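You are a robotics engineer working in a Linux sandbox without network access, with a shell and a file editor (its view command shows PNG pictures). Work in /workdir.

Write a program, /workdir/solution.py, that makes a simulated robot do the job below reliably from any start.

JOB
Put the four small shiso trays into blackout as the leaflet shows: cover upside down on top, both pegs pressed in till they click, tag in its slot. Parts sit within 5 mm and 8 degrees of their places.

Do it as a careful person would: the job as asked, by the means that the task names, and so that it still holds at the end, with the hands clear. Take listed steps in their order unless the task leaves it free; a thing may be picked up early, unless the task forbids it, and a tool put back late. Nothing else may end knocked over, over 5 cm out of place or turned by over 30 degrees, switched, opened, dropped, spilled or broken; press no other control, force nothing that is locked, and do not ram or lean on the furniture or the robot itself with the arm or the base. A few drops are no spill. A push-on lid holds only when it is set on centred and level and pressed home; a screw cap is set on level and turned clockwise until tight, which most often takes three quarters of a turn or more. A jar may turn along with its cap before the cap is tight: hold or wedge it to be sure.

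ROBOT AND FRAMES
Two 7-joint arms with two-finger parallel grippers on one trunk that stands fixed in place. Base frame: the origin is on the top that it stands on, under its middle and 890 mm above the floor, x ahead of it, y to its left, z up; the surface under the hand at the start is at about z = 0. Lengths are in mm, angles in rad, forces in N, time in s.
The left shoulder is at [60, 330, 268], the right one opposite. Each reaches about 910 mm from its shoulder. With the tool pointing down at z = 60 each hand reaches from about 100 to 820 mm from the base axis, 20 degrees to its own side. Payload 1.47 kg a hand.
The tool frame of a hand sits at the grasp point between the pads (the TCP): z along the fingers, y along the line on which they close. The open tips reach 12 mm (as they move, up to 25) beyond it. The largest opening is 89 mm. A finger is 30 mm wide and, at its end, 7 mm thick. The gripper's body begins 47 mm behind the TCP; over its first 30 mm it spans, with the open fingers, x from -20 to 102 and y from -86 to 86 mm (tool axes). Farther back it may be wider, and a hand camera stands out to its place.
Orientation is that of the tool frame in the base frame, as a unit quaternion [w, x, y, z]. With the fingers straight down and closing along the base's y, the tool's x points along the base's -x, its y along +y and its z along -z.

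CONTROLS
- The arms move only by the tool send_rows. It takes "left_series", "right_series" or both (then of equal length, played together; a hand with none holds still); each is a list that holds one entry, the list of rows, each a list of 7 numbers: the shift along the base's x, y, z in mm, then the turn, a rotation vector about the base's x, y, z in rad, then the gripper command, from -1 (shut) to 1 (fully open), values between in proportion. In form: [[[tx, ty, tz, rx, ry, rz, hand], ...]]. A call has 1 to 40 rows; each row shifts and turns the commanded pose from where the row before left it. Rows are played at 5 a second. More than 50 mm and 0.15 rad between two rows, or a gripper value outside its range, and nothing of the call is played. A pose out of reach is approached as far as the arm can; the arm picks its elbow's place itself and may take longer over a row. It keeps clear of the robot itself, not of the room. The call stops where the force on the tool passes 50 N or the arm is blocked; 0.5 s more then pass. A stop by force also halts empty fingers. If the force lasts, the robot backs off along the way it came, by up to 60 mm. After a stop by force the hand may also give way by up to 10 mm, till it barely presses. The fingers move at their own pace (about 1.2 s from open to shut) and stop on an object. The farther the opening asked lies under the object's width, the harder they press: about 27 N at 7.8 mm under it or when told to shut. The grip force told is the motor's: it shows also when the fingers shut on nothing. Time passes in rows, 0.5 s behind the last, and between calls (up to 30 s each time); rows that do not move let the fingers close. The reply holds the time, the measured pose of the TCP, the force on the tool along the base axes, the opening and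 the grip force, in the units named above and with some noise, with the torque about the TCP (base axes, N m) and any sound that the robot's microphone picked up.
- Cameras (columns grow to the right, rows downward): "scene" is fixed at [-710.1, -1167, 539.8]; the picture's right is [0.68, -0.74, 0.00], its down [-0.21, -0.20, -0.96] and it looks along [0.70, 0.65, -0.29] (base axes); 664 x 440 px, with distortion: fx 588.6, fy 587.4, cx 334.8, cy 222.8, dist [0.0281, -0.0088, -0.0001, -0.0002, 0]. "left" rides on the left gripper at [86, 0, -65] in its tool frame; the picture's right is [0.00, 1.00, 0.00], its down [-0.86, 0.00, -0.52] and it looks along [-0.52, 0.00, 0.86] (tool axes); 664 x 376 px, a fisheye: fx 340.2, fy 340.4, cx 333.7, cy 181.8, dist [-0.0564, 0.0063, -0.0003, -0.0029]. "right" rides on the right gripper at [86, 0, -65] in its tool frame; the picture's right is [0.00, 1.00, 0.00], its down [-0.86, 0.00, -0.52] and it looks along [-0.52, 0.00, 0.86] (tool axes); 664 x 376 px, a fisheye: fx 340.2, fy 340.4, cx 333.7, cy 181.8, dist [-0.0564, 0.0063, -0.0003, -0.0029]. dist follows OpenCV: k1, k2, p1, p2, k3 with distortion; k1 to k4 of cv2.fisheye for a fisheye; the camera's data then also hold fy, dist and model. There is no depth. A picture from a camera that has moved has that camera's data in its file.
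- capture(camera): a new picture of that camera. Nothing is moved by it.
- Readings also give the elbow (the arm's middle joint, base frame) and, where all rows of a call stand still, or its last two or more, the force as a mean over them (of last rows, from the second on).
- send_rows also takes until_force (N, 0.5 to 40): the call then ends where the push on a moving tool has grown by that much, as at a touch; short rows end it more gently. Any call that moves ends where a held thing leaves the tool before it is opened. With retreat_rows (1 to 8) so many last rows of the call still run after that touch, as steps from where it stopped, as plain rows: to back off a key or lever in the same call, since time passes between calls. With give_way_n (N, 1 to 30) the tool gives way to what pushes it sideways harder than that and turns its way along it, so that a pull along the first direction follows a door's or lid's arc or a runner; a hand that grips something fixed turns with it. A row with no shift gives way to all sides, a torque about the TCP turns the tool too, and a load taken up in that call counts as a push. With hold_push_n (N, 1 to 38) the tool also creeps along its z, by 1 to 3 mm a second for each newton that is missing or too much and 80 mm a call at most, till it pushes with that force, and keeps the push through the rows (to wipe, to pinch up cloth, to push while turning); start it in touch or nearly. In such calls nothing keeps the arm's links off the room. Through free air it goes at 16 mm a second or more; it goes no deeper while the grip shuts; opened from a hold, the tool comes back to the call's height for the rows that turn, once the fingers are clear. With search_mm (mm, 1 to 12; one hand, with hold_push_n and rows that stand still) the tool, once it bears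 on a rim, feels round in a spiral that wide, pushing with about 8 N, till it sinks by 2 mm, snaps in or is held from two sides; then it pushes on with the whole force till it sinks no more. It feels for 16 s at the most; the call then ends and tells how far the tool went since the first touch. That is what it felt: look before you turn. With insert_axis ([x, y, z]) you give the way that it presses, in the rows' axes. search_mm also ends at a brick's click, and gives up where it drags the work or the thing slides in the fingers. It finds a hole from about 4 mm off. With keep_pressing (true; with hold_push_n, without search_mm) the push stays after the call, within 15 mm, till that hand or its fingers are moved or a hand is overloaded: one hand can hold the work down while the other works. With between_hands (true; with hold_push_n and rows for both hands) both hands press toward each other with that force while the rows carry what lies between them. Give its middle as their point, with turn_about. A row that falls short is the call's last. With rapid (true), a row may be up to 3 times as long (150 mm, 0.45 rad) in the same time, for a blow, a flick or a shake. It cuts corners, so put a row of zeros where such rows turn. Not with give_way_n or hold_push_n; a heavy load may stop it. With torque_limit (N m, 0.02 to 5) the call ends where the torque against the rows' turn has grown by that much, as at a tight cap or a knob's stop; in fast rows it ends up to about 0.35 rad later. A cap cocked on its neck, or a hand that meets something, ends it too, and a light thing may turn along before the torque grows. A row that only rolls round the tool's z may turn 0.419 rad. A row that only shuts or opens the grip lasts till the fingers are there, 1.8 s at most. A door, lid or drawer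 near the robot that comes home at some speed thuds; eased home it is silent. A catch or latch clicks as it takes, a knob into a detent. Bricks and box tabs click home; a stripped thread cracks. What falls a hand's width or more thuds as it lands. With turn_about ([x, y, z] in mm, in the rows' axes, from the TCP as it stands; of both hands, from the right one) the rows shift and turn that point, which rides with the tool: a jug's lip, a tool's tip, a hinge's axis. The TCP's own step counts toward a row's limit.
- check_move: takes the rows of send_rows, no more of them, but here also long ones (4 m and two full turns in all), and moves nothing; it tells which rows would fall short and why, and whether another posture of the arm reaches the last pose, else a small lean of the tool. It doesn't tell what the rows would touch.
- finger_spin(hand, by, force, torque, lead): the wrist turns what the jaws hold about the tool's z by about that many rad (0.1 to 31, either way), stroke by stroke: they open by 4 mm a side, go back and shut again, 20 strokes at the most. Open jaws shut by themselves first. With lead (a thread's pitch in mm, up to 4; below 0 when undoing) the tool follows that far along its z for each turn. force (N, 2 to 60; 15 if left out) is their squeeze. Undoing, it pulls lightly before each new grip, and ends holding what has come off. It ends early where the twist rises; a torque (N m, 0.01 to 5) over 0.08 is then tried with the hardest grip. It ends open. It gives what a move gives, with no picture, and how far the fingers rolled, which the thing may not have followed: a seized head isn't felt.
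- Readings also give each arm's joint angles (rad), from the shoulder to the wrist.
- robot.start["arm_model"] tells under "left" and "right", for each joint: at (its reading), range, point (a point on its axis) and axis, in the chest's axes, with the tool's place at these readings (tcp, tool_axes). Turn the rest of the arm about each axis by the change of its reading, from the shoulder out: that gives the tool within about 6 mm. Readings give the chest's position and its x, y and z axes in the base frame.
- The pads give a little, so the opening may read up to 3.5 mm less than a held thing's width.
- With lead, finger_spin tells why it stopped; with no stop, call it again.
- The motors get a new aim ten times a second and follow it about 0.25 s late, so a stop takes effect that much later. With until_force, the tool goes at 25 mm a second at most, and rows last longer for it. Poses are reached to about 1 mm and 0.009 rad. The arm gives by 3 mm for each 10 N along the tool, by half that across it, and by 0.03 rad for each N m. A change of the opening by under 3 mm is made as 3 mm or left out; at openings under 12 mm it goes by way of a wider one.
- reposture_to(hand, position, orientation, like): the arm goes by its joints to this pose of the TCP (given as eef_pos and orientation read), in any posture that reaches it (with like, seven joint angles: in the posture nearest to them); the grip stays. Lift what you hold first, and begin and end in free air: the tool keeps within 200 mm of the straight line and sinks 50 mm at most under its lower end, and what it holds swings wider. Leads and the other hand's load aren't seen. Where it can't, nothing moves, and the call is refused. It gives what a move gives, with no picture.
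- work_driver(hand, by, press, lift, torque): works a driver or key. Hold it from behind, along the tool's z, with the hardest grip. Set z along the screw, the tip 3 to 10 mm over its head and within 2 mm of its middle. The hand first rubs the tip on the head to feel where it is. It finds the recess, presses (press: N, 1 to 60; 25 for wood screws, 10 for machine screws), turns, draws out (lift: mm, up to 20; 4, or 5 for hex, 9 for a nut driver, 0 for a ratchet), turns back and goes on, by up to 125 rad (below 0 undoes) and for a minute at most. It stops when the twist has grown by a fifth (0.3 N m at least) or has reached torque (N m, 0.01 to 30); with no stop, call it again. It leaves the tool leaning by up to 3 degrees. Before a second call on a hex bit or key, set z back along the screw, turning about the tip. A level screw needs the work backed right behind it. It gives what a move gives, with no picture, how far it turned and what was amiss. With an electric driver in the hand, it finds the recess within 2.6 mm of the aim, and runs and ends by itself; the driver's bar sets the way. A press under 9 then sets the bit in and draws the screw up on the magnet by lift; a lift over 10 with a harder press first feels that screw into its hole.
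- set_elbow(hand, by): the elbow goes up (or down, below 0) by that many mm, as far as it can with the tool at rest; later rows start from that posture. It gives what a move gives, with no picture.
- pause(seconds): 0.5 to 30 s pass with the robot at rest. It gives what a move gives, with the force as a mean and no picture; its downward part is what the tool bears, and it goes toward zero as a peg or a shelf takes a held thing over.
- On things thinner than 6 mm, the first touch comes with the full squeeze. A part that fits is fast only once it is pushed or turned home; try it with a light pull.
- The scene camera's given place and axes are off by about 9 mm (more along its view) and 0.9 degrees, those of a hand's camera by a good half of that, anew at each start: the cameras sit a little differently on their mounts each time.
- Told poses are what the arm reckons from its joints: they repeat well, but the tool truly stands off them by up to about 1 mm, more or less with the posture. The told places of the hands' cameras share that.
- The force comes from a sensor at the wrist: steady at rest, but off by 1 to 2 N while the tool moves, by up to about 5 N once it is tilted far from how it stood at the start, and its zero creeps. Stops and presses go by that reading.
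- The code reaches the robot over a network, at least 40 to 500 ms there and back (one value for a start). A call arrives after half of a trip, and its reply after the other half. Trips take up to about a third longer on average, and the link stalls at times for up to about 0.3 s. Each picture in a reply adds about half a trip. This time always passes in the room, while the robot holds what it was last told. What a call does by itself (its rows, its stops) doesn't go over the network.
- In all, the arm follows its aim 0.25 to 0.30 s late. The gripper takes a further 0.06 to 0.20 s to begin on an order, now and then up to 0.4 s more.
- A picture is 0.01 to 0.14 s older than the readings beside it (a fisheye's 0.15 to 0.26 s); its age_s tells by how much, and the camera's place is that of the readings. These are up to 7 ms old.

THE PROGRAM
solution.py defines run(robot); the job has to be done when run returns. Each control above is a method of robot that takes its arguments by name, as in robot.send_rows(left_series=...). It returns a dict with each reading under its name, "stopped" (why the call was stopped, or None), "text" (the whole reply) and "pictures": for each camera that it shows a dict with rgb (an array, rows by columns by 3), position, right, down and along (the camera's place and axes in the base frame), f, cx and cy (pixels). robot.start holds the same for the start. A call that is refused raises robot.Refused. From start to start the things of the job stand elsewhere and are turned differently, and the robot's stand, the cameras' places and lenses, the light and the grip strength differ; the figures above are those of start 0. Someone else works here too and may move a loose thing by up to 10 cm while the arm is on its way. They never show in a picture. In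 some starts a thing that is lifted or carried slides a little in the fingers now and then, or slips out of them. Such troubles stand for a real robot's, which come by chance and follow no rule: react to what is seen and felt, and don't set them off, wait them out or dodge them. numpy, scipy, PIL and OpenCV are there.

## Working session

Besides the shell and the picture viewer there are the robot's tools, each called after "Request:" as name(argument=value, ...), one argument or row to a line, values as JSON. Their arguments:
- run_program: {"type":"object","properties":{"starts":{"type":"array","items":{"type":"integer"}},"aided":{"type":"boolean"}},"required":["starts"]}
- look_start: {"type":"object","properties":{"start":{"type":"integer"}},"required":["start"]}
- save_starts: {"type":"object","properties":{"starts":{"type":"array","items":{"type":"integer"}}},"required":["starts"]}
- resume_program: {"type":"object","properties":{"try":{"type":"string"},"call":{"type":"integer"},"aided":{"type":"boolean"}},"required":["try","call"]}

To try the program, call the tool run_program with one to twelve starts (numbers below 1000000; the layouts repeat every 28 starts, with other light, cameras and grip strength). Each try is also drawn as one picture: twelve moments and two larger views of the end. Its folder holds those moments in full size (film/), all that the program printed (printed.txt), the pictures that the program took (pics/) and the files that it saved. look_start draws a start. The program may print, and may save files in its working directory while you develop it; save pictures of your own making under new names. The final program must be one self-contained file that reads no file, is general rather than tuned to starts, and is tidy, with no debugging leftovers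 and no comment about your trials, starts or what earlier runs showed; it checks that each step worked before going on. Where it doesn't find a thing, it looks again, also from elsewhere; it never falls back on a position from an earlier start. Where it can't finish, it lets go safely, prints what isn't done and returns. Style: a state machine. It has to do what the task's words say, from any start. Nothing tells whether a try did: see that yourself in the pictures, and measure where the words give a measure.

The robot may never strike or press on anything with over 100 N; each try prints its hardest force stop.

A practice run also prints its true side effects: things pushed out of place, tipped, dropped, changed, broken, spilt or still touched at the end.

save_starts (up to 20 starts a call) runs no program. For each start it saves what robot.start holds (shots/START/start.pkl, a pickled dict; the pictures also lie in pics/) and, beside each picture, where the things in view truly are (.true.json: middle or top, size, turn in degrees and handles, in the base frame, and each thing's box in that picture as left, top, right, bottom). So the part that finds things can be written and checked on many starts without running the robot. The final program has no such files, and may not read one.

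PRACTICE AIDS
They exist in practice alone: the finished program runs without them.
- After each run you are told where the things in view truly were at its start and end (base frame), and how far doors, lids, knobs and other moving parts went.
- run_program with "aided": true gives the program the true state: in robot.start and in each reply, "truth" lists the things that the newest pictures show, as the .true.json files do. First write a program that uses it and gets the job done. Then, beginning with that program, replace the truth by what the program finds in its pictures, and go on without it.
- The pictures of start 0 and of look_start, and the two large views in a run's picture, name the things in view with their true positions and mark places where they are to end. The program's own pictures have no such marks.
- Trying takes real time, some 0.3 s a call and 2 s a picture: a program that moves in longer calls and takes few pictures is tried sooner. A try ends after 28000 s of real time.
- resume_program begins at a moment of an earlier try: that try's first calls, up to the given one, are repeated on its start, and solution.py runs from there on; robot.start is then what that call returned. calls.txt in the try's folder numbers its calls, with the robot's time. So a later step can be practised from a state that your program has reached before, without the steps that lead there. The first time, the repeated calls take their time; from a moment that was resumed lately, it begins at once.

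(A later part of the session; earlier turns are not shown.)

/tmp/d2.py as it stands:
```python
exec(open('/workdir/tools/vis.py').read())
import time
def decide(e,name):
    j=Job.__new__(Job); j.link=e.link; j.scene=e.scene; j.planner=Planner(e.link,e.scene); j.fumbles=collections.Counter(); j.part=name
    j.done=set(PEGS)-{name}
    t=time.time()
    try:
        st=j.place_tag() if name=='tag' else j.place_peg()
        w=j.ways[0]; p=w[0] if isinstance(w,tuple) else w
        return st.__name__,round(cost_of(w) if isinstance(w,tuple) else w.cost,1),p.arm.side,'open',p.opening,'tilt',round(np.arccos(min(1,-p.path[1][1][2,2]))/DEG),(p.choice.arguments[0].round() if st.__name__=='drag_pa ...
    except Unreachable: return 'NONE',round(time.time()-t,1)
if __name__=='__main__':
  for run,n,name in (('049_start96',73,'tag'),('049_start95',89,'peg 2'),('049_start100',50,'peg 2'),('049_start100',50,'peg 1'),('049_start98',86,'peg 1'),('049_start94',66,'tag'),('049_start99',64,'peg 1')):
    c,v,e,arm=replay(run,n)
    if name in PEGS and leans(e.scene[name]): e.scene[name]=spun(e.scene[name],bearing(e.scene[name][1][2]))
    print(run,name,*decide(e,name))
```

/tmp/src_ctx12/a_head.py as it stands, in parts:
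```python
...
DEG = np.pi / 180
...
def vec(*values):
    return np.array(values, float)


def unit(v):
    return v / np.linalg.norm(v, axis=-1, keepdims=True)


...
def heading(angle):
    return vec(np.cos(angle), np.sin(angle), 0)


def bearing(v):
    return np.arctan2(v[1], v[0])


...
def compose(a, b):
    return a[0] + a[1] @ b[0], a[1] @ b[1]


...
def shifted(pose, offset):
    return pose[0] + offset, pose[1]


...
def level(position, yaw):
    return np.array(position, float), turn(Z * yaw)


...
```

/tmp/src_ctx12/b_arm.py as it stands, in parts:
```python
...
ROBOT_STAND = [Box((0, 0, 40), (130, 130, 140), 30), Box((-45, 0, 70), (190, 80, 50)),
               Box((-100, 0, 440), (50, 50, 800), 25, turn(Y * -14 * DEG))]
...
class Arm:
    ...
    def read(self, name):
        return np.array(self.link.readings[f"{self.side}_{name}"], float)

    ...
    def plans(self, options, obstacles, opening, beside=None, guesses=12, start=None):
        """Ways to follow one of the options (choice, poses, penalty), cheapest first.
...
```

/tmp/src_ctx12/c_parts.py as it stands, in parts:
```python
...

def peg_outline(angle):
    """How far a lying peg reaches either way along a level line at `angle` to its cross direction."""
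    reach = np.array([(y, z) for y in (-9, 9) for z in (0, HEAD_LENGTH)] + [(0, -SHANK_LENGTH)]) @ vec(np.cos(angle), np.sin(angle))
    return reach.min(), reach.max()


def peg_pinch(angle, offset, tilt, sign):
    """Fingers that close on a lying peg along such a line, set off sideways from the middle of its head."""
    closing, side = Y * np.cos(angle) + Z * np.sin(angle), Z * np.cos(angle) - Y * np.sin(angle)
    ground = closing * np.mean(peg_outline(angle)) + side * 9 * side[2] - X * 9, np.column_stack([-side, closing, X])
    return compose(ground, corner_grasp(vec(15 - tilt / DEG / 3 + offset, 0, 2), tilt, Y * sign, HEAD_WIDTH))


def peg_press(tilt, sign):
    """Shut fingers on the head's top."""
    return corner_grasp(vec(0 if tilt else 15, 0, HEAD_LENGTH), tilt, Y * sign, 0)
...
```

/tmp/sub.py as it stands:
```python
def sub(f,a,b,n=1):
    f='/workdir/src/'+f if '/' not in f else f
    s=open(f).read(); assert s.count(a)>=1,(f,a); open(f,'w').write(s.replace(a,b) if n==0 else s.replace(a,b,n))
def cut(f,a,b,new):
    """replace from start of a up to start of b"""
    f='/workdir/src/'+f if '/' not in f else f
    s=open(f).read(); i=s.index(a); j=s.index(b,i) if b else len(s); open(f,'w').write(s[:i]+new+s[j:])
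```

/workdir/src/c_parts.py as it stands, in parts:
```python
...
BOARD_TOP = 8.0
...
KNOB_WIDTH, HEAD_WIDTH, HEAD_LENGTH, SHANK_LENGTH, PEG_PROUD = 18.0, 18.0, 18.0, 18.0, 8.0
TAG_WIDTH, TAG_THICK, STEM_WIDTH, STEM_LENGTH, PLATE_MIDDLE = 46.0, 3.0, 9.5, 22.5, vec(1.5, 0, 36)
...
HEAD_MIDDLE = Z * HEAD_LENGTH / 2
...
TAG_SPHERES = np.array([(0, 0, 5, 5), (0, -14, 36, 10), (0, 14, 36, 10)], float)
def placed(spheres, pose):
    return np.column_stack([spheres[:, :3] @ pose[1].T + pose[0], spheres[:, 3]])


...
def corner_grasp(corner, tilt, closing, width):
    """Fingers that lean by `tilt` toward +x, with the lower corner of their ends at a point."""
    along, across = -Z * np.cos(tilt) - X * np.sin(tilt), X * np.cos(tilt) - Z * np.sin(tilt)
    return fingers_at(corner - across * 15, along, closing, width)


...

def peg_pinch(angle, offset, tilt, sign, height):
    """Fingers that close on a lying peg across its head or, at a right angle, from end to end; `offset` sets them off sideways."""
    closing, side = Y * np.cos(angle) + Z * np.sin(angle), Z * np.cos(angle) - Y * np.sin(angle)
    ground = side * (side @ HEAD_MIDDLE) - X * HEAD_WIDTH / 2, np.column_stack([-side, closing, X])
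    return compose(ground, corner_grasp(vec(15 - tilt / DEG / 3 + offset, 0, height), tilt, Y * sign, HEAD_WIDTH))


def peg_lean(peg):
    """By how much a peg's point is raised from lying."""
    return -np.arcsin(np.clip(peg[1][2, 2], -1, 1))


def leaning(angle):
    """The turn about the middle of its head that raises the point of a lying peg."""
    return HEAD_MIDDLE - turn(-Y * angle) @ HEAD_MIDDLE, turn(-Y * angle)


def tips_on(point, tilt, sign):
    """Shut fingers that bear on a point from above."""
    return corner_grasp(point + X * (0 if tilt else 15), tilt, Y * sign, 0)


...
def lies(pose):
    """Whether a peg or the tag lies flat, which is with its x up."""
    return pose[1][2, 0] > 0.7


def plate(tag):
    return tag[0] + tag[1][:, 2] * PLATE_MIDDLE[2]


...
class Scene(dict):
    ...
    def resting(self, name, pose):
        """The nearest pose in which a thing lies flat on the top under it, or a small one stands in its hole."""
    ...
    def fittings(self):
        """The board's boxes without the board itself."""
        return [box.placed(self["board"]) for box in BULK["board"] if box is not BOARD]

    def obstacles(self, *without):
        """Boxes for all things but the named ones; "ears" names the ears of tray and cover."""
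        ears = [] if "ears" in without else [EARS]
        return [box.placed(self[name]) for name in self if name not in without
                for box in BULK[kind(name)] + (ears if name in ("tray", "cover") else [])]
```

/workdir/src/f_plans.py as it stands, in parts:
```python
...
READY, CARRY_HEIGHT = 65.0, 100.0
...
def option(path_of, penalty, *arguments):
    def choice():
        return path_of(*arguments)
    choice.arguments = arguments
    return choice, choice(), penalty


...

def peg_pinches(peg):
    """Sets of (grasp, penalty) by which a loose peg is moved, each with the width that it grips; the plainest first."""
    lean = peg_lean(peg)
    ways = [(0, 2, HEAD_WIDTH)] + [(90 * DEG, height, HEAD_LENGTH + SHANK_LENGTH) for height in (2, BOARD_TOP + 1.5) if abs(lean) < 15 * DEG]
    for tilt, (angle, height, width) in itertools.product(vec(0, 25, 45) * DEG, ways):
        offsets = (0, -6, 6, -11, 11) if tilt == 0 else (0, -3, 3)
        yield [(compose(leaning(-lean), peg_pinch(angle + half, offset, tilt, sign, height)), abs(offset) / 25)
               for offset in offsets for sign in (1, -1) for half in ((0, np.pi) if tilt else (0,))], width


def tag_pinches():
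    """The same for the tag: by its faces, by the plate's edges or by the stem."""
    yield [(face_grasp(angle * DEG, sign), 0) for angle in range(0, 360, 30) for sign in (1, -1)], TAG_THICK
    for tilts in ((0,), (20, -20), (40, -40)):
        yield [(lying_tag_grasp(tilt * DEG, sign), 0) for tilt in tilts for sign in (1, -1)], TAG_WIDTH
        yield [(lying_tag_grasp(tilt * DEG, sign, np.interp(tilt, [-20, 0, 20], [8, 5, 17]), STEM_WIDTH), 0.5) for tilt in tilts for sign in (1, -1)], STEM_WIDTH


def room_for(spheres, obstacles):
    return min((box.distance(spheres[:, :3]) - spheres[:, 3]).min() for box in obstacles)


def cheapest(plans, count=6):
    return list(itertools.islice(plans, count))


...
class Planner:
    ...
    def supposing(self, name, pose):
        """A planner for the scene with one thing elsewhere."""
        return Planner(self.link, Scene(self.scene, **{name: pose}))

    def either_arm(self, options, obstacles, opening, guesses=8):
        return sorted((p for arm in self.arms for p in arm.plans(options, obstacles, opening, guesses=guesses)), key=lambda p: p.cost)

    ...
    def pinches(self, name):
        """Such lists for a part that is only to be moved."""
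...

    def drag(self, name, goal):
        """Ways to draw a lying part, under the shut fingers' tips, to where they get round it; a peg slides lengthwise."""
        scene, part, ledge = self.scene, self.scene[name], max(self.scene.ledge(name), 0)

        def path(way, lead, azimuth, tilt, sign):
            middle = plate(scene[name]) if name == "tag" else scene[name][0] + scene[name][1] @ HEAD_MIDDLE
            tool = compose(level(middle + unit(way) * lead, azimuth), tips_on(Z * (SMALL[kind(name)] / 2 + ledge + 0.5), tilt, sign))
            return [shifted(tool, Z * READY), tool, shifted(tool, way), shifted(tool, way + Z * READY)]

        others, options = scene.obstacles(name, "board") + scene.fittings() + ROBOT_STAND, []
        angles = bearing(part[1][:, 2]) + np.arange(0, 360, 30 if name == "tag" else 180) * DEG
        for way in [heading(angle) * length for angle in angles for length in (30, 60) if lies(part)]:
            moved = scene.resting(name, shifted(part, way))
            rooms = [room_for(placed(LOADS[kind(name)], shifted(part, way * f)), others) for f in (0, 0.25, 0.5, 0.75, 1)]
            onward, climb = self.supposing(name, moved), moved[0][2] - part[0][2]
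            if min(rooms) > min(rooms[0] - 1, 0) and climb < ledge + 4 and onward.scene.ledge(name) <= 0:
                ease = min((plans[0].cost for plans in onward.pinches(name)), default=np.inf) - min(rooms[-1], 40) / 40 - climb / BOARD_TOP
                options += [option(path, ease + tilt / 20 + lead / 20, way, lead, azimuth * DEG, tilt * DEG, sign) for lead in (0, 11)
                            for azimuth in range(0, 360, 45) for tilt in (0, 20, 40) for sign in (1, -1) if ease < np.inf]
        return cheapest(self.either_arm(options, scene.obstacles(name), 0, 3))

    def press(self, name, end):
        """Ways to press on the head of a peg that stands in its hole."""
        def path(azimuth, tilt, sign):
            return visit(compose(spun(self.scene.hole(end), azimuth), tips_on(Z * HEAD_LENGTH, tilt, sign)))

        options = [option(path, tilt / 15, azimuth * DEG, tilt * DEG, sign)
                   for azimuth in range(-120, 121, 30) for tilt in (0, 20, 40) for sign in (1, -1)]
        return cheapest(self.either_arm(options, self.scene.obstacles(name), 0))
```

```bash
cd /workdir; cp -r src /tmp/src_ctx13; python3 - <<'E'
exec(open('/tmp/sub.py').read())
cut('c_parts.py','def peg_pinch(','def peg_lean','''def peg_outline(angle):
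    """How far a lying peg reaches either way along a level line at `angle` to its cross direction."""
    reach = np.array([(y, z) for y in (-9, 9) for z in (0, HEAD_LENGTH)] + [(0, -SHANK_LENGTH)]) @ vec(np.cos(angle), np.sin(angle))
    return reach.min(), reach.max()


def peg_pinch(angle, offset, tilt, sign, height):
    """Fingers that close on a lying peg along such a line; `offset` sets them off sideways from the middle of its head."""
    closing, side = Y * np.cos(angle) + Z * np.sin(angle), Z * np.cos(angle) - Y * np.sin(angle)
    middle = closing * np.mean(peg_outline(angle)) + side * (side @ HEAD_MIDDLE)
    ground = middle - X * HEAD_WIDTH / 2, np.column_stack([-side, closing, X])
    return compose(ground, corner_grasp(vec(15 - tilt / DEG / 3 + offset, 0, height), tilt, Y * sign, HEAD_WIDTH))


''')
cut('f_plans.py','def peg_pinches(','def tag_pinches','''def peg_pinches(peg):
    """Sets of (grasp, penalty) by which a loose peg is moved, each with the width that it grips; the plainest first."""
    lean, low, high = peg_lean(peg), 2.0, BOARD_TOP + 1.5
    square, askew = [(0, low), (90, low), (90, high)], [(angle, low) for angle in (20, -20, 75, 105, 40, -40)]
    for ways in (square, askew) if abs(lean) < 15 * DEG else (square[:1],):
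        for tilt, (angle, height) in itertools.product(vec(0, 25, 45) * DEG, ways):
            offsets = (0, -6, 6, -11, 11) if tilt == 0 else (0, -3, 3)
            yield [(compose(leaning(-lean), peg_pinch(angle * DEG + half, offset, tilt, sign, height)), abs(offset) / 25 + abs(np.sin(2 * angle * DEG)))
                   for offset in offsets for sign in (1, -1) for half in ((0, np.pi) if tilt else (0,))], np.ptp(peg_outline(angle * DEG))


''')
cut('f_plans.py','    def drag(self','    def press(self','''    def drag(self, name, goal):
        """Ways to draw the lying tag, under the shut fingers' tips, to where they get round it."""
        scene, part, ledge = self.scene, self.scene[name], max(self.scene.ledge(name), 0)

        def path(way, lead, azimuth, tilt, sign):
            tool = compose(level(plate(scene[name]) + unit(way) * lead, azimuth), tips_on(Z * (TAG_THICK / 2 + ledge + 0.5), tilt, sign))
            return [shifted(tool, Z * READY), tool, shifted(tool, way), shifted(tool, way + Z * READY)]

        others, options = scene.obstacles(name, "board") + scene.fittings() + ROBOT_STAND, []
        angles = bearing(part[1][:, 2]) + np.arange(0, 360, 30) * DEG
        for way in [heading(angle) * length for angle in angles for length in (30, 60) if name == "tag" and lies(part)]:
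            moved = scene.resting(name, shifted(part, way))
            rooms = [room_for(placed(TAG_SPHERES, shifted(part, way * f)), others) for f in (0, 0.25, 0.5, 0.75, 1)]
            onward, climb = self.supposing(name, moved), moved[0][2] - part[0][2]
            if min(rooms) > min(rooms[0] - 1, 0) and climb < ledge + 4 and onward.scene.ledge(name) <= 0:
                ease = min((plans[0].cost for plans in onward.pinches(name)), default=np.inf) - min(rooms[-1], 40) / 40 - climb / BOARD_TOP
                options += [option(path, ease + tilt / 20 + lead / 20, way, lead, azimuth * DEG, tilt * DEG, sign) for lead in (0, 11)
                            for azimuth in range(0, 360, 45) for tilt in (0, 20, 40) for sign in (1, -1) if ease < np.inf]
        return cheapest(self.either_arm(options, scene.obstacles(name), 0, 3))

''')
E
tools/mk.sh tools/trace.py tools/trace_eyes.py; cat tools/vis.py | head -60; (timeout 500 python3 /tmp/d3.py peg 1 100 > /tmp/o1.txt 2>&1 &) ; timeout 500 python3 /tmp/d2.py
```

```text
"""offline vision helpers"""
import os; os.environ['OMP_NUM_THREADS']='1'
exec(open('/workdir/tools/off.py').read())
from PIL import Image, ImageDraw
_mock={}
def load(run,n):
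    c=pickle.load(open(f'/workdir/runs/{run}/cap_{n:03d}.pkl','rb'))
    k=int(run.split('start')[1])%28
    link=Link(_mock.setdefault(k,Mock(k))); link.readings=c['state']
    side,p=list(c['pictures'].items())[0]; arm=link.arms[side]; arm.asked=c['asked']
    return c,p,arm
def fresh(): return {s:level([0,0,0],0) for s in SIDES}
def truth_scene(run):
    return true_scene(type('L',(),dict(readings=Mock(int(run.split('start')[1])%28).start)))
def overlay(view,scene,names,scale=2,reach=3,mask=True,text=''):
    img=view.rgb.copy()
    if mask: img=img*(0.75+0.25*view.clear[...,None])+(1-view.clear[...,None])*vec(0.0,0.12,0.2)
    im=Image.fromarray((img*255).clip(0,255).astype(np.uint8)).resize((int(664*scale),int(376*scale)),Image.BICUBIC); d=ImageDraw.Draw(im)
    for n in names:
        if n not in scene or n not in SHAPES: continue
        e=view.edges(scene,n,reach)
        if not len(e.points): continue
        for p,o,s in zip((view.project(e.points)+.5)*scale,e.offsets,e.strengths):
            d.rectangle([p[0]-.6,p[1]-.6,p[0]+.6,p[1]+.6],fill=(0,255,255) if s>.5 and abs(o)<1.2 else (255,0,0) if s>.5 else (120,0,255))
    im=im.rotate(180); ImageDraw.Draw(im).text((3,3),text,fill=(255,255,0)); return im
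def montage(ims,cols,out):
    w=max(i.width for i in ims);h=max(i.height for i in ims)
    W=Image.new('RGB',(w*cols,h*((len(ims)+cols-1)//cols)))
    for i,im in enumerate(ims): W.paste(im,(w*(i%cols),h*(i//cols)))
    W.save(out)
RUNS=[f'033_start{k}' for k in range(6)]+[f'036_start{k}' for k in (6,7,9,10,12,14,15)]
def zoom(view,scene,name,half=45,scale=4,draw=True,text=''):
    c=view.project(scene[name][0]+scene[name][1][:,2]*(25 if name=='tag' else 0))
    x0,y0=int(c[0]-half),int(c[1]-half)
    im=Image.fromarray((view.rgb*255).astype(np.uint8)).crop((x0,y0,x0+2*half,y0+2*half)).resize((2*half*scale,)*2,Image.BICUBIC); d=ImageDraw.Draw(im)
    if draw:
        e=view.edges(scene,name,3)
        if len(e.points):
          for p,o,s in zip((view.project(e.points)+.5-[x0,y0])*scale,e.offsets,e.strengths):
            d.rectangle([p[0]-.6,p[1]-.6,p[0]+.6,p[1]+.6],fill=(0,255,255) if s>.5 and abs(o)<1.2 else (255,0,0) if s>.5 else (120,0,255))
    im=im.rotate(180); ImageDraw.Draw(im).text((3,3),text,fill=(255,255,0)); return im
def replay(run,n):
    """cap of a vision run: (cap, view, eyes with the scene before the look)"""
    c,p,arm=load(run,n); e=Eyes(arm.link,Scene(c['prior'])); e.mounts=c['mounts']
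    return c,View(p,arm,e.mounts),e,arm
049_start96 tag shift_part 0.8 left open 14.0 tilt 30  4.1
049_start95 peg 2 shift_part 1.8 right open 26.0 tilt 25  3.9
049_start100 peg 2 shift_part 1.5 right open 26.0 tilt 25  3.6
049_start100 peg 1 shift_part 1.5 right open 44.0 tilt 0  1.4
049_start98 peg 1 shift_part 2.6 right open 26.0 tilt 25  1.0
049_start94 tag drag_part 2.3 right open 0 tilt 20 [ 57. -18.   0.] 7.2
049_start99 peg 1 NONE 9.2
```

```bash
cd /workdir; cat src/e_eyes.py
```

```text
# ---------------------------------------------------------------- seeing

Edges = collections.namedtuple("Edges", "points steps offsets strengths")

LOOKALIKES = {"peg": (*SEATS, *PEGS, "leaflet"), "bottle": ("tray", "leaflet"), "leaflet": ("board",),
              "board": ("tray", "cover", *SEATS)}


class View:
    """A picture of a hand's camera; `mounts` holds for each hand how its camera sits off the place told."""

    def __init__(self, picture, arm, mounts):
        self.picture, self.side, self.mounts, self.f = picture, arm.side, mounts, picture["f"]
        self.rgb = picture["rgb"].astype(np.float32) / 255
        self.paleness = self.rgb.mean(2)
        self.told = arm.pose[0] + arm.pose[1] @ CAMERA_PLACE, np.column_stack([picture[axis] for axis in ("right", "down", "along")])
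        self.clear = self.mask_robot(arm)

    @property
    def pose(self):
        return compose(self.told, self.mounts[self.side])

    def project(self, points):
        (eye, axes), lens = self.pose, self.picture
        x, y, z = np.moveaxis((points - eye) @ axes, -1, 0)
        aside = np.hypot(x, y) + 1e-9
        angle = np.minimum(np.arctan2(aside, z), 1.3)
        bent = angle * np.polyval([*lens["dist"][3::-1], 1], angle * angle) / aside
        return np.stack([lens["f"] * x * bent + lens["cx"], lens["fy"] * y * bent + lens["cy"]], -1).astype(np.float32)

    def behind(self, point, z):
        """The point at height z that shows where the given one does."""
        eye = self.pose[0]
        return eye + (point - eye) * (z - eye[2]) / (point - eye)[2]

    def sample(self, image, points):
        """Values of an image at points (rows, columns, 3) of the room."""
        return cv2.remap(image, self.project(points), None, cv2.INTER_LINEAR)

    def blot(self, mask, spheres):
        eye, axes = self.pose
        local = (spheres[:, :3] - eye) @ axes
        for centre, radius, pixel in zip(local, spheres[:, 3], self.project(spheres[:, :3])):
            distance = np.linalg.norm(centre)
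            if distance > 1.5 * radius and centre[2] > 0.3 * distance:
                cv2.circle(mask, pixel.round().astype(int).tolist(), int(self.f * np.arcsin(radius / distance)), 0, -1)

    def mask_robot(self, arm):
        """1 where the picture shows neither the robot nor the dark rim of the lens."""
        mask = np.zeros(self.rgb.shape[:2], np.float32)
        cv2.circle(mask, (int(self.picture["cx"]), int(self.picture["cy"])), int(self.f * 0.99), 1, -1)
        mask[[0, -1]] = mask[:, [0, -1]] = 0
        self.blot(mask, np.column_stack(arm.other.body(shape=hand_spheres(arm.other.opening))))
        self.blot(mask, np.column_stack(arm.body())[:10])
        gap, tip, (position, axes) = arm.opening / 2, tip_length(arm.opening), arm.pose
        for s in (1, -1):
            for finger in (block((-15.5, 15.5), (s * (gap - 0.5), s * (gap + 8)), (tip + 0.5, tip - 12)),
                           block((-15.5, 15.5), (s * (gap - 0.5), s * (gap + 14)), (tip - 10, tip - 42)),
                           block((-14, 14), (s * (gap + 2), s * (gap + 22)), (tip - 38, tip - 62))):
                cv2.fillConvexPoly(mask, cv2.convexHull(self.project(finger @ axes.T + position).round().astype(np.int32)), 0)
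        return mask

    def unexplained(self, scene, name):
        """The clear part of the picture, less what shows things that could be taken for the named one."""
        mask = self.clear.copy()
        for other in LOOKALIKES.get(kind(name), ("leaflet",)):
            if other in scene:
                points = np.vstack([solid.outline((self.pose[0] - scene[other][0]) @ scene[other][1], 0.03)[0] for solid in SHAPES[other]])
                points = points @ scene[other][1].T + scene[other][0]
                points = points[(points - self.pose[0]) @ self.pose[1][:, 2] > 0]
                if len(points):
                    cv2.fillConvexPoly(mask, cv2.convexHull(self.project(points).round().astype(np.int32)), 0)
        return mask

    def sharpness(self, points):
        """The weight of this view for points: 1 at 400 mm, more from nearer by."""
        return 400 ** 2 / ((points - self.pose[0]) ** 2).sum(-1)

    def depths(self, scene, names, points):
        """How far the rays toward points go till they meet one of the named things."""
        eye = self.pose[0]
        rays, depths = unit(points - eye), np.full(len(points), np.inf)
        for name in names:
            position, axes = scene[name]
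            for solid in SHAPES.get(name, ()):
                depths = np.minimum(depths, solid.depths((eye - position) @ axes, rays @ axes))
        return depths

    def shows(self, scene, name, point):
        """Whether a point of a thing is in view, hidden neither by the robot nor by other things."""
        depth = self.depths(scene, scene.keys() - {name}, point[None])[0]
        return self.sample(self.clear, point[None, None]).item() > 0.99 and depth > np.linalg.norm(point - self.pose[0]) - 3

    def outline(self, scene, name):
        """The outline of a thing as far as it should show: points, their steps of one pixel outward, and the piece of each."""
        eye, (position, axes) = self.pose[0], scene[name]
        found = [(*solid.outline((eye - position) @ axes, 2.5 / self.f), k) for k, solid in enumerate(SHAPES[name]) if solid.colour]
        points, normals = (np.vstack([part[j] for part in found]) @ axes.T for j in (0, 1))
        points, pieces = points + position, np.concatenate([np.full(len(part[0]), part[2]) for part in found])
        distances = np.linalg.norm(points - eye, axis=1)
        steps = normals * distances[:, None] / self.f
        shows = self.sample(self.clear, points[:, None] + steps[:, None] * vec(-3, 3)[:, None]).min(1) > 0.99
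        others = [other for other in scene if other != name]
        for offset in (-1.5, 2):
            shows[shows] = self.depths(scene, others, (points + steps * offset)[shows]) > distances[shows] - 1.5
        limits = np.where(np.array([solid.stands_out for solid in SHAPES[name]])[pieces], distances - 1.5, np.inf)
        for k, solid in enumerate(SHAPES[name]):
            shows &= (pieces == k) | (solid.depths((eye - position) @ axes, unit(points + steps * 2 - eye) @ axes) >= limits)
        return points[shows], steps[shows], pieces[shows]

    def edges(self, scene, name, reach):
        """For each point of the outline, the best fitting edge within `reach` pixels: how far out it lies and how clear it is."""
        points, steps, pieces = self.outline(scene, name)
        offsets, strengths = np.zeros((2, len(points)))
        along = np.arange(-reach - 4, reach + 4.1, 0.5)
        for k in np.unique(pieces):
            rows = np.flatnonzero(pieces == k)
            profile = self.sample(self.rgb, points[rows, None] + steps[rows, None] * along[:, None])
            inside = cv2.blur(likeness(SHAPES[name][k].colour, profile), (5, 1))
            fall = np.minimum(inside[:, 5:-11] - inside[:, 11:-5], 1)
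            contrast = np.linalg.norm(profile[:, 7:-9] - profile[:, 9:-7], axis=2)
            fitness = fall * contrast / (contrast + 0.1) * (1 - 0.4 * (along[8:-8] / reach) ** 2)
            best = fitness.argmax(1)
            window = profile[np.arange(len(rows))[:, None], best[:, None] + np.arange(3, 14)]
            swing = window[:, 1:3].mean(1) - window[:, 8:10].mean(1)
            slope = np.maximum(np.einsum("nkc,nc->nk", window[:, :-2] - window[:, 2:], swing), 0) ** 2
            offsets[rows] = along[best + 8] + slope @ np.arange(-2, 2.1, 0.5) / (slope.sum(1) + 1e-12)
            strengths[rows] = ramp(fall[np.arange(len(rows)), best], 0.12, 0.45)
        return Edges(points, steps, offsets, strengths)


def nudged(pose, twist):
    return pose[0] + twist[:3], turn(twist[3:]) @ pose[1]


def twist_to(pose, goal):
    return np.r_[goal[0] - pose[0], rotvec(goal[1] @ pose[1].T)]


def stiffness(shifts, turns, axes=np.eye(3)):
    """How firmly a pose is known, from its spread along (mm) and about (degrees) the axes."""
    return np.kron(np.diag([1, 0]), axes / np.square(shifts) @ axes.T) + np.kron(np.diag([0, 1]), axes / np.square(vec(*turns) * DEG) @ axes.T)


MOUNT_STIFFNESS, STEADY = stiffness((4, 4, 8), (0.5, 0.5, 0.5)), stiffness((1.5, 1.5, 3), (10, 10, 10))
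# In pixels: the noise of an edge's place, and how much larger or smaller the light makes a whole outline look.
EDGE_NOISE, SWELL = 1.2, 0.35


def adjust(scene, views, beliefs, reaches, calibrate=False):
    """Moves things till their outlines fit the edges in the views. `beliefs` gives a pose and its stiffness for each of them.

    With `calibrate`, the cameras' mounts are fitted too."""
    mounts = views[0].mounts if calibrate else {}
    poses, beliefs = collections.ChainMap(scene, mounts), beliefs | dict.fromkeys(mounts, (level([0, 0, 0], 0), MOUNT_STIFFNESS))
    columns = {name: slice(7 * k, 7 * k + 6) for k, name in enumerate(beliefs)}
    firmness = block_diag(*(block_diag(firm, SWELL ** -2) for _, firm in beliefs.values()))
    for reach in reaches:
        rates, offsets, strengths = [], [], []
        for view, name in itertools.product(views, [name for name in beliefs if name in scene]):
            edges, (eye, _), told = view.edges(scene, name, reach), view.pose, view.told[1]
            normals = edges.steps / (edges.steps ** 2).sum(1, keepdims=True)
            rate = np.zeros((len(normals), len(firmness)))
            rate[:, columns[name]] = np.hstack([normals, np.cross(edges.points - scene[name][0], normals)])
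            rate[:, columns[name].stop] = 1
            if calibrate:
                rate[:, columns[view.side]] = -np.hstack([normals @ told, np.cross(edges.points - eye, normals) @ told])
            rates.append(rate), offsets.append(edges.offsets), strengths.append(edges.strengths)
        rates, offsets, strengths = np.vstack(rates), np.concatenate(offsets), np.concatenate(strengths)
        pull = firmness @ np.concatenate([np.r_[twist_to(poses[name], pose), 0] for name, (pose, _) in beliefs.items()])
        twists = np.zeros(len(pull))
        for scale in np.geomspace(reach, 0.5 + reach / 12, 5):
            weighted = rates.T * strengths / (1 + ((offsets - rates @ twists) / scale) ** 2) ** 2 / EDGE_NOISE ** 2
            twists = np.linalg.solve(weighted @ rates + firmness, weighted @ offsets + pull)
        for name in beliefs:
            (mounts if name in mounts else scene)[name] = nudged(poses[name], twists[columns[name]])


def support(scene, views, name):
    """How many points of a thing's outline lie on an edge, and how many should."""
    edges = [view.edges(scene, name, 2) for view in views]
    return sum(e.strengths @ np.exp(-(e.offsets / 1.4) ** 2) for e in edges), sum(len(e.offsets) for e in edges)


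def plan_outline(name, pose, spacing):
    """Points on a thing's outline as seen from above, and the bearings of the outward normals there."""
    eye, colour, found = (Z * 5000 - pose[0]) @ pose[1], SHAPES[name][0].colour, []
    for solid in SHAPES[name]:
        if solid.colour == colour:
            points, normals = solid.outline(eye, spacing / 5000)
            rays = unit(points + normals * spacing / 3 - eye)
            free = np.all([np.isinf(other.depths(eye, rays)) for other in SHAPES[name] if other.colour == colour], 0)
            found.append(np.column_stack([points @ pose[1].T + pose[0], bearing(pose[1] @ normals.T)])[free])
    return np.vstack(found)


def slopes(views, images, grid):
    """How a colour falls off on a level grid, toward each of 16 bearings; images hold its likeness and a mask."""
    total, weights = 0, 0.05
    for view, image in zip(views, images):
        flat, mask = cv2.split(view.sample(image, grid))
        weight = (cv2.erode(mask, None) > 0.9) * view.sharpness(grid).astype(np.float32)
        slope = np.array([cv2.Sobel(flat, -1, 0, 1), cv2.Sobel(flat, -1, 1, 0)]) / -4
        total, weights = total + slope * weight * 1.5 / (np.hypot(*slope) + 0.5), weights + weight
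    return np.tensordot(np.float32([heading(k * np.pi / 8)[:2] for k in range(16)]), total / weights, 1)


def peaks(scene, views, name, stance, centre, half, count):
    """Poses, turned from a stance about the vertical, at which the views show a thing's colour within its outline."""
    step, period = SEARCH[kind(name)]
    points = plan_outline(name, stance, 2 * step)
    size = np.linalg.norm(points[:, :2], axis=1).max()
    pad = int(size / step) + 2
    xs, ys = (np.arange(-(h // step) - pad, h // step + pad + 1) * step + c for c, h in zip(centre, half))
    images = [cv2.blur(np.dstack([likeness(SHAPES[name][0].colour, view.rgb), view.unexplained(scene, name)]), (3, 3)) for view in views]
    heights = np.round(points[:, 2] / (4 * step))
    maps = {z: slopes(views, images, np.stack(np.meshgrid(xs, ys, [points[heights == z, 2].mean()], indexing="ij"), -1)[:, :, 0])
            for z in np.unique(heights)}
    yaws = np.linspace(0, period, int(period * size / step / 1.5) + 1, endpoint=False)
    votes = np.zeros((len(yaws), len(xs) - 2 * pad, len(ys) - 2 * pad), np.float32)
    for vote, yaw in zip(votes, yaws):
        cells = np.round(points[:, :3] @ turn(Z * yaw).T / step).astype(int) + pad
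        for (i, j, _), z, k in zip(cells, heights, np.round((points[:, 3] + yaw) / np.pi * 8).astype(int) % 16):
            vote += maps[z][k, i:i + vote.shape[0], j:j + vote.shape[1]]
    best, found = votes.max(0) / len(points), []
    while len(found) < count and best.max() > 0.08:
        i, j = np.unravel_index(best.argmax(), best.shape)
        found.append(compose(level([xs[i + pad], ys[j + pad], 0], yaws[votes[:, i, j].argmax()]), stance))
        best[max(i - 5, 0):i + 6, max(j - 5, 0):j + 6] = 0
    return found


def dark_room(views, obstacles, low, counts):
    """For the cells of a grid from `low` up: how surely each is dark in all views, without being within a known thing."""
    cells = low + CELL * np.moveaxis(np.indices(counts), 0, -1)
    sums = 0
    for view in views:
        dark = ramp(np.log(cv2.morphologyEx(view.rgb.max(2), cv2.MORPH_OPEN, np.ones((7, 7))) + 0.12), -0.7, -1.3)
        sums += view.sample(np.dstack([dark, np.ones_like(dark)]) * view.clear[..., None], cells.reshape(len(cells), -1, 3))
    free = np.all([box.distance(cells) > 0 for box in obstacles], 0)
    return np.pad(((sums[..., 0] / (sums[..., 1] + 0.6)).reshape(counts) ** 3 * free)[1:-1, 1:-1, 1:-1], 1)


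def dark_slabs(scene, views, centre, half, count):
    """Poses of any tilt in which the cover fills dark room and has lighter room round its rim; found by random climbs."""
    low, rng = vec(*centre - half - 150, -CELL), np.random.default_rng(len(views))
    room = dark_room(views, scene.obstacles("unseen") + ROBOT_STAND, low, (*((half + 150) * 2 // CELL).astype(int), 28))
    inside = np.vstack([ring(110, 20, 14), ring(97, 10, -14), block(range(-80, 81, 40), range(-110, 111, 55), [0])])
    outside = np.vstack([ring(135, 25, 14), block((-135, 135), (-60, 0, 60), [14]), block((-60, 60), (-135, 135), [14])])
< truncated lines 252-258 >
...)
    rotations = Rotation.random(len(positions), rng)
    best = np.argsort(darkness(outside) / 2 - darkness(inside))[:60]
    for spread in np.geomspace(25, 3, 10):
        kin, strays = np.repeat(best, 80), rng.normal(0, spread, (2, 60 * 80, 3))
        strays[:, ::80] = 0
        positions, rotations = positions[kin] + strays[0], Rotation.from_rotvec(strays[1] / 120) * rotations[kin]
        scores = darkness(inside) - darkness(outside) / 2
        best = sorted(np.arange(0, len(kin), 80) + scores.reshape(60, 80).argmax(1), key=lambda k: -scores[k])
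    found = []
    for pose in zip(positions[best], rotations[best].as_matrix()):
        if all(np.linalg.norm(pose[0] - other[0]) > 20 or np.abs(pose[1].T @ other[1]).max(0).min() < 0.97 for other in found):
            found.append(pose)
    return [compose(pose, level(Z * TRAY_DEPTH / 2, 0)) for pose in found[:count]]


def find_print(view, pose, half, step):
    """Seeks the tag's print `half` mm around a pose, in the plane of the face that is turned to the camera.

    Gives how well the lines and their letters match, over how many pixels, and the pose. Some grain keeps blank areas from matching."""
    position, axes = pose if (view.pose[0] - pose[0]) @ pose[1][:, 0] > 0 else spun(pose, np.pi)
    middle, pad = position + axes @ PLATE_MIDDLE, int(half / step)
    strides = view.project(middle + axes.T[1:]) - view.project(middle)
    blur = np.clip(0.7 / np.linalg.norm(strides, axis=1), 0.55, 4) / step
    model = cv2.GaussianBlur(lettering(step), None, blur[0], sigmaY=blur[1])
    downs, rights = ((np.arange(-pad, n + pad) - (n - 1) / 2) * step for n in model.shape)
    flat = view.sample(view.paleness, middle - downs[:, None, None] * axes[:, 2] + rights[:, None] * axes[:, 1]) + GRAIN[:len(downs), :len(rights)]
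    letters = [image - cv2.blur(image, (int(9 / step), 1)) for image in (flat, model)]
    scores = (cv2.matchTemplate(flat, model, cv2.TM_CCOEFF_NORMED) + cv2.matchTemplate(*letters, cv2.TM_CCOEFF_NORMED)) / 2
    _, score, _, (right, down) = cv2.minMaxLoc(scores)
    area = abs(np.linalg.det(strides)) * model.size * step ** 2
    return score * area / (area + 40), area, shifted(pose, axes @ vec(0, right - pad, pad - down) * step)


def ink_spots(view, mask, centre, half, count):
    """Points a little over the top behind which a view shows fine dark marks on white."""
    paper = cv2.morphologyEx(view.rgb, cv2.MORPH_CLOSE, np.ones((7, 7)))
    ink = np.minimum(1 - view.rgb[..., 1] / (paper[..., 1] + 0.01), 0.3) * likeness("white", paper) * cv2.erode(mask, None, iterations=4)
    grid = np.stack(np.meshgrid(*(np.arange(c - h, c + h, 4) for c, h in zip(centre, half)), [40.0], indexing="ij"), -1)[:, :, 0]
    density, found = view.sample(cv2.GaussianBlur(ink, None, 6), grid), []
    while len(found) < count and density.max() > 0.02:
        found.append(grid[np.unravel_index(density.argmax(), density.shape)])
        density[np.linalg.norm(grid - found[-1], axis=2) < 30] = 0
    return found


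# For each kind: the grid step of a search, and the turn after which the outline is about the same.
SEARCH = {"board": (6, np.pi), "leaflet": (10, 2 * np.pi), "bottle": (5, 2 * np.pi), "tray": (6, np.pi / 2), "cover": (6, np.pi / 2),
          "pot": (4, np.pi / 2), "peg": (2.5, 2 * np.pi)}
# The ways in which a kind may lie or stand, the usual one first.
STANCES = {"board": [level([0, 0, 8], 0)], "leaflet": [level([0, 0, 0], 0)], "bottle": [level([0, 0, 0], 0)], "tray": [level([0, 0, 48], 0)],
           "cover": [level([0, 0, 48], 0), (Z * 8, TURNED_OVER[1]), (Z * 48, TURNED_OVER[1])], "pot": [level([0, 0, 8], 0), level([0, 0, 45], 0)],
           "peg": [(Z * 17, LYING), level([0, 0, 29], 0), (Z * 26, TURNED_OVER[1]), level([0, 0, 58], 0), (Z * 97, LYING), (Z * 106, TURNED_OVER[1])],
           "tag": [LYING, np.eye(3), turn(X * 90 * DEG), turn(X * -90 * DEG)]}
TABLE, CELL = (vec(330, 0), vec(330, 850)), 12
WIDE, NARROW = (12, 7, 4, 2.5, 2), (4, 2.5, 2)
SLIDES = [vec(x, 0, z) for x, z in ((0, 0), (6, 0), (-6, 0), (0, 6), (0, -6))]
# The least merit of a sighting that is believed, for each kind, and of one that needs no second thought.
FAIR, GOOD = {"board": 0.35, "leaflet": 0.4, "bottle": 0.4, "tray": 0.45, "cover": 0.3, "pot": 0.45, "peg": 0.5, "tag": 0.55}, 0.7
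Sighting = collections.namedtuple("Sighting", "pose hits count")


def merit(sighting):
    return sighting.hits / (sighting.count + 8)


def worth(sighting):
    return sighting.hits * merit(sighting)


class Eyes:
    """Finds the things in the pictures of the hands' cameras and keeps the scene up to date."""

    def __init__(self, link, scene):
        self.link, self.scene = link, scene
        self.mounts = dict.fromkeys(SIDES, level([0, 0, 0], 0))

    def picture(self, arm):
        self.link.rest()
        return View(self.link.robot.capture(camera=arm.side)["pictures"][arm.side], arm, self.mounts)

    def fit(self, name, views, pose, firmness, reaches):
        trial = Scene(self.scene, **{name: pose})
        adjust(trial, views, {name: (pose, firmness)}, reaches)
        return Sighting(trial[name], *support(trial, views, name))

    def flat(self, name, pose):
        """The stiffness of a thing that lies flat."""
        if kind(name) in SMALL:
            return stiffness((1, 1, 4), (1, 1, 1)) if stands(pose) and pose[0][2] > 45 else stiffness((8, 8, 0.05), (0.15, 0.15, 24))
        return stiffness((8, 8, 0.02), (0.02, 0.02, 4))

    def sight(self, name, views, pose, reaches=WIDE):
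        """Fits a thing near a pose: as lying flat or, if that fits much better, as tilted."""
        if name == "tag":
            return self.sight_tag(views, pose)
        rest = self.scene.resting(name, pose)
        flat = self.fit(name, views, rest, self.flat(name, rest), reaches)
        if merit(flat) > 0.8 or kind(name) not in ("pot", "cover", "peg"):
            return flat
        lean = 15 if kind(name) == "peg" else 5
        tilted = self.fit(name, views, pose if apart(pose, rest) > 3 else flat.pose, stiffness((8, 8, 5), (lean,) * 3), reaches)
        if name in PEGS and leans(tilted.pose):
            tilted = tilted._replace(pose=spun(tilted.pose, bearing(tilted.pose[1][2])))
        return tilted if merit(tilted) > 1.1 * merit(flat) + 0.02 else flat

    def sight_tag(self, views, pose):
        """Fits the tag's print near a pose, in the views that show its face."""
        views = [view for view in views if view.shows(self.scene, "tag", plate(pose)) and find_print(view, pose, 0, 1)[1] > 150]
        if not views:
            return Sighting(pose, 0, 0)
        view = max(views, key=lambda view: find_print(view, pose, 12, 1)[0])
        rest = self.on_ray(view, find_print(view, pose, 12, 1)[2])

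        def moved(twist):
            axes = turn(twist[3:] / 25) @ rest[1]
            return tag_at(plate(rest) + twist[:3], axes)

        def cost(twist):
            matches = [find_print(view, moved(twist), 0, 0.5)[0] for view in views]
            return 0.01 * np.log1p(twist[2:5] @ twist[2:5]) - np.sum(np.maximum(matches, 0) ** 2)

        best = moved(minimize(cost, np.zeros(6), method="Nelder-Mead", options={"initial_simplex": np.eye(7, 6) * 1.5, "xatol": 0.1}).x)
        return Sighting(best, 100 * max(find_print(view, best, 0, 0.5)[0] for view in views), 92)

    def on_ray(self, view, pose):
        """The resting pose in which the tag shows at the same place in a view."""
        for _ in range(2):
            rest = self.scene.resting("tag", pose)
            pose = tag_at(view.behind(plate(pose), plate(rest)[2]), rest[1])
        return pose

    def search_tag(self, views, centre, half):
        """Sightings of the tag in its holder, in its slot and in each stance wherever there is ink."""
        matches = []
        for view in views:
            spots = ink_spots(view, view.unexplained(self.scene, "tag"), centre, half, 5)
            for spot, z, stance, yaw in itertools.product(spots, (25, 110), STANCES["tag"], np.arange(0, 360, 12) * DEG):
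                axes = turn(Z * yaw) @ stance
                if axes[:, 0] @ unit(view.pose[0] - spot) > 0.2:
                    matches.append(find_print(view, self.on_ray(view, tag_at(view.behind(spot, z), axes)), 10, 1))
        poses = [pose for _, _, pose in sorted(matches, key=lambda match: -match[0])[:4]]
        return [self.sight_tag(views, pose) for pose in (self.scene.holder(), self.scene.slot(), *poses)]

    def search_tilted(self, scene, views, centre, half):
        """Sightings of the cover wherever it leans, with either side up and its ears either way."""
        loose, over = stiffness((20, 20, 20), (12, 12, 12)), (Z * -TRAY_DEPTH, TURNED_OVER[1])
        firsts = [self.fit("cover", views, pose, loose, (24, 16, 10, 6, 4)) for pose in dark_slabs(scene, views, vec(*centre), vec(*half), 8)]
        return [self.fit("cover", views, spun(pose, quarter), loose, (16, *WIDE)) for first in sorted(firsts, key=worth)[-2:]
                for pose in (first.pose, compose(first.pose, over)) for quarter in (0, 90 * DEG)]

    def search(self, name, views, centre=TABLE[0], half=TABLE[1]):
        """The best sighting of a thing within a region, given by its middle and half sides."""
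        others = Scene({other: pose for other, pose in self.scene.items() if other != name})
        found = [Sighting(None, 0, 0)]
        if not views:
            return found[0]
        if name == "tag":
            return max(found + self.search_tag(views, centre, half), key=merit)
        if name in self.scene:
            found.append(self.sight(name, views, self.scene[name]))
        for stance in STANCES[kind(name)]:
            for pose in peaks(others, views, name, stance, centre, half, 4 if kind(name) in ("peg", "board", "bottle") else 2):
                rest = others.resting(name, pose)
                first = self.fit(name, views, rest, self.flat(name, rest), WIDE[:3])
                turns = np.arange(0, 2 * np.pi - 0.1, SEARCH[kind(name)][1]) if kind(name) != "pot" and merit(first) > 0.25 else [0]
                found += [self.sight(name, views, (first.pose[0], turn(Z * angle) @ first.pose[1]), WIDE[1:]) for angle in turns]
            twins = [pose[0] for other, pose in others.items() if kind(other) == kind(name) == "peg"]
            found = [seen for seen in found if not seen.pose or all(np.linalg.norm(seen.pose[0] - twin) > 14 for twin in twins)]
            if merit(max(found, key=worth)) > GOOD + 0.05:
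                break
        if name == "cover" and len(views) > 2 and merit(max(found, key=worth)) < GOOD:
            found += [self.sight(name, views, max(self.search_tilted(others, views, centre, half), key=worth).pose, NARROW)]
        return max(found, key=worth)

    def accept(self, name, sighting):
        """Enters a sighting in the scene if it is believable, and tells whether it is."""
        if merit(sighting) < FAIR[kind(name)]:
            return False
        self.scene[name] = sighting.pose
        return True

    def follow(self, name, view):
        """Measures a thing anew if it is in view; tells whether it has kept track.

        It takes clear signs to give up the place at which the thing was last seen."""
        pose, seen = self.scene[name], self.glance(name, view)
        if seen.count < 15:
            return True
        rivals = (lambda: self.sight(name, [view], pose), lambda: self.search(name, [view], pose[0][:2], (130, 130)))
        for rival in rivals if name in PARTS else ():
            if merit(seen) < GOOD:
                other = rival()
                seen = other if worth(other) > 1.3 * worth(seen) + 5 and merit(other) > FAIR[kind(name)] else seen
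        quarters = np.round(bearing(pose[1][:, 0] @ seen.pose[1]) / (90 * DEG))
        if quarters and name in ("tray", "cover"):
            seen = self.sight(name, [view], spun(seen.pose, quarters * 90 * DEG), NARROW)
        return self.accept(name, seen) or merit(seen) > FAIR[kind(name)] / 2

    def glance(self, name, view):
        """The best sighting of a thing very near its last place; from above, the tag shows its edge against a block that it stands in."""
        pose = self.scene[name]
        if name != "tag":
            return self.fit(name, [view], pose, self.flat(name, pose) + STEADY, NARROW)
        if place := self.scene.socket(pose):
            edge = self.fit(name, [view], place, stiffness((1, 0.3, 0.3), (0.3, 1, 1), place[1]), NARROW)
            return Sighting(place, min(edge.hits, 15) * 5, 92 if edge.count > 12 else 0)
        return self.sight_tag([view], pose)

    def follow_held(self, name, view, axes):
        """Measures how a part lies between fingers with these axes."""
        if name != "tag":
            fits = [self.fit(name, [view], shifted(self.scene[name], axes @ slide), stiffness((2, 0.7, 2), (1.5, 6, 1.5), axes), WIDE) for slide in SLIDES]
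            seen = max(fits, key=lambda seen: merit(seen) + 0.1 * (seen is fits[0]))
            if merit(seen) > FAIR[kind(name)] / 2:
                self.scene[name] = seen.pose

    def review(self, arm, names, held):
        """Takes a picture, measures the held part and the named things and checks the other parts; returns those that it misses."""
        view = self.picture(arm)
        if held:
            self.follow_held(held, view, arm.pose[1])
        missed = {name for name in names if not self.follow(name, view)}
        others = {name: self.glance(name, view) for name in self.scene if name in PARTS and name not in (*names, held, "tag")}
        return missed | {name for name, seen in others.items() if seen.count > 60 and merit(seen) < 0.15}

    def discover(self, names, views):
        """Seeks things all over the top; returns those that it does not find."""
        for name in names:
            if not self.accept(name, self.search(name, views)):
                self.scene.pop(name, None)
        return [name for name in names if name not in self.scene]

    def calibrate(self, views):
        """Fits the cameras' mounts together with the large things that are known."""
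        beliefs = {}
        for name in ("board", "tray", "cover", *SEATS):
            if name in self.scene:
                pose, rest = self.scene[name], self.scene.resting(name, self.scene[name])
                beliefs[name] = (rest, self.flat(name, rest)) if apart(pose, rest) < 2.5 else (pose, stiffness((8, 8, 3), (3, 3, 8)))
        adjust(self.scene, views, beliefs, WIDE, calibrate=True)

    def survey(self, views):
        """Finds the large things, first roughly, which tells how the cameras sit; returns those that it does not find."""
        for name in ("tray", *SEATS, "board"):
            if pose := self.search(name, views).pose:
                self.scene[name] = pose
        self.calibrate(views)
        return self.discover(("tray", "cover", "board", *SEATS, "leaflet", "bottle"), views)
```

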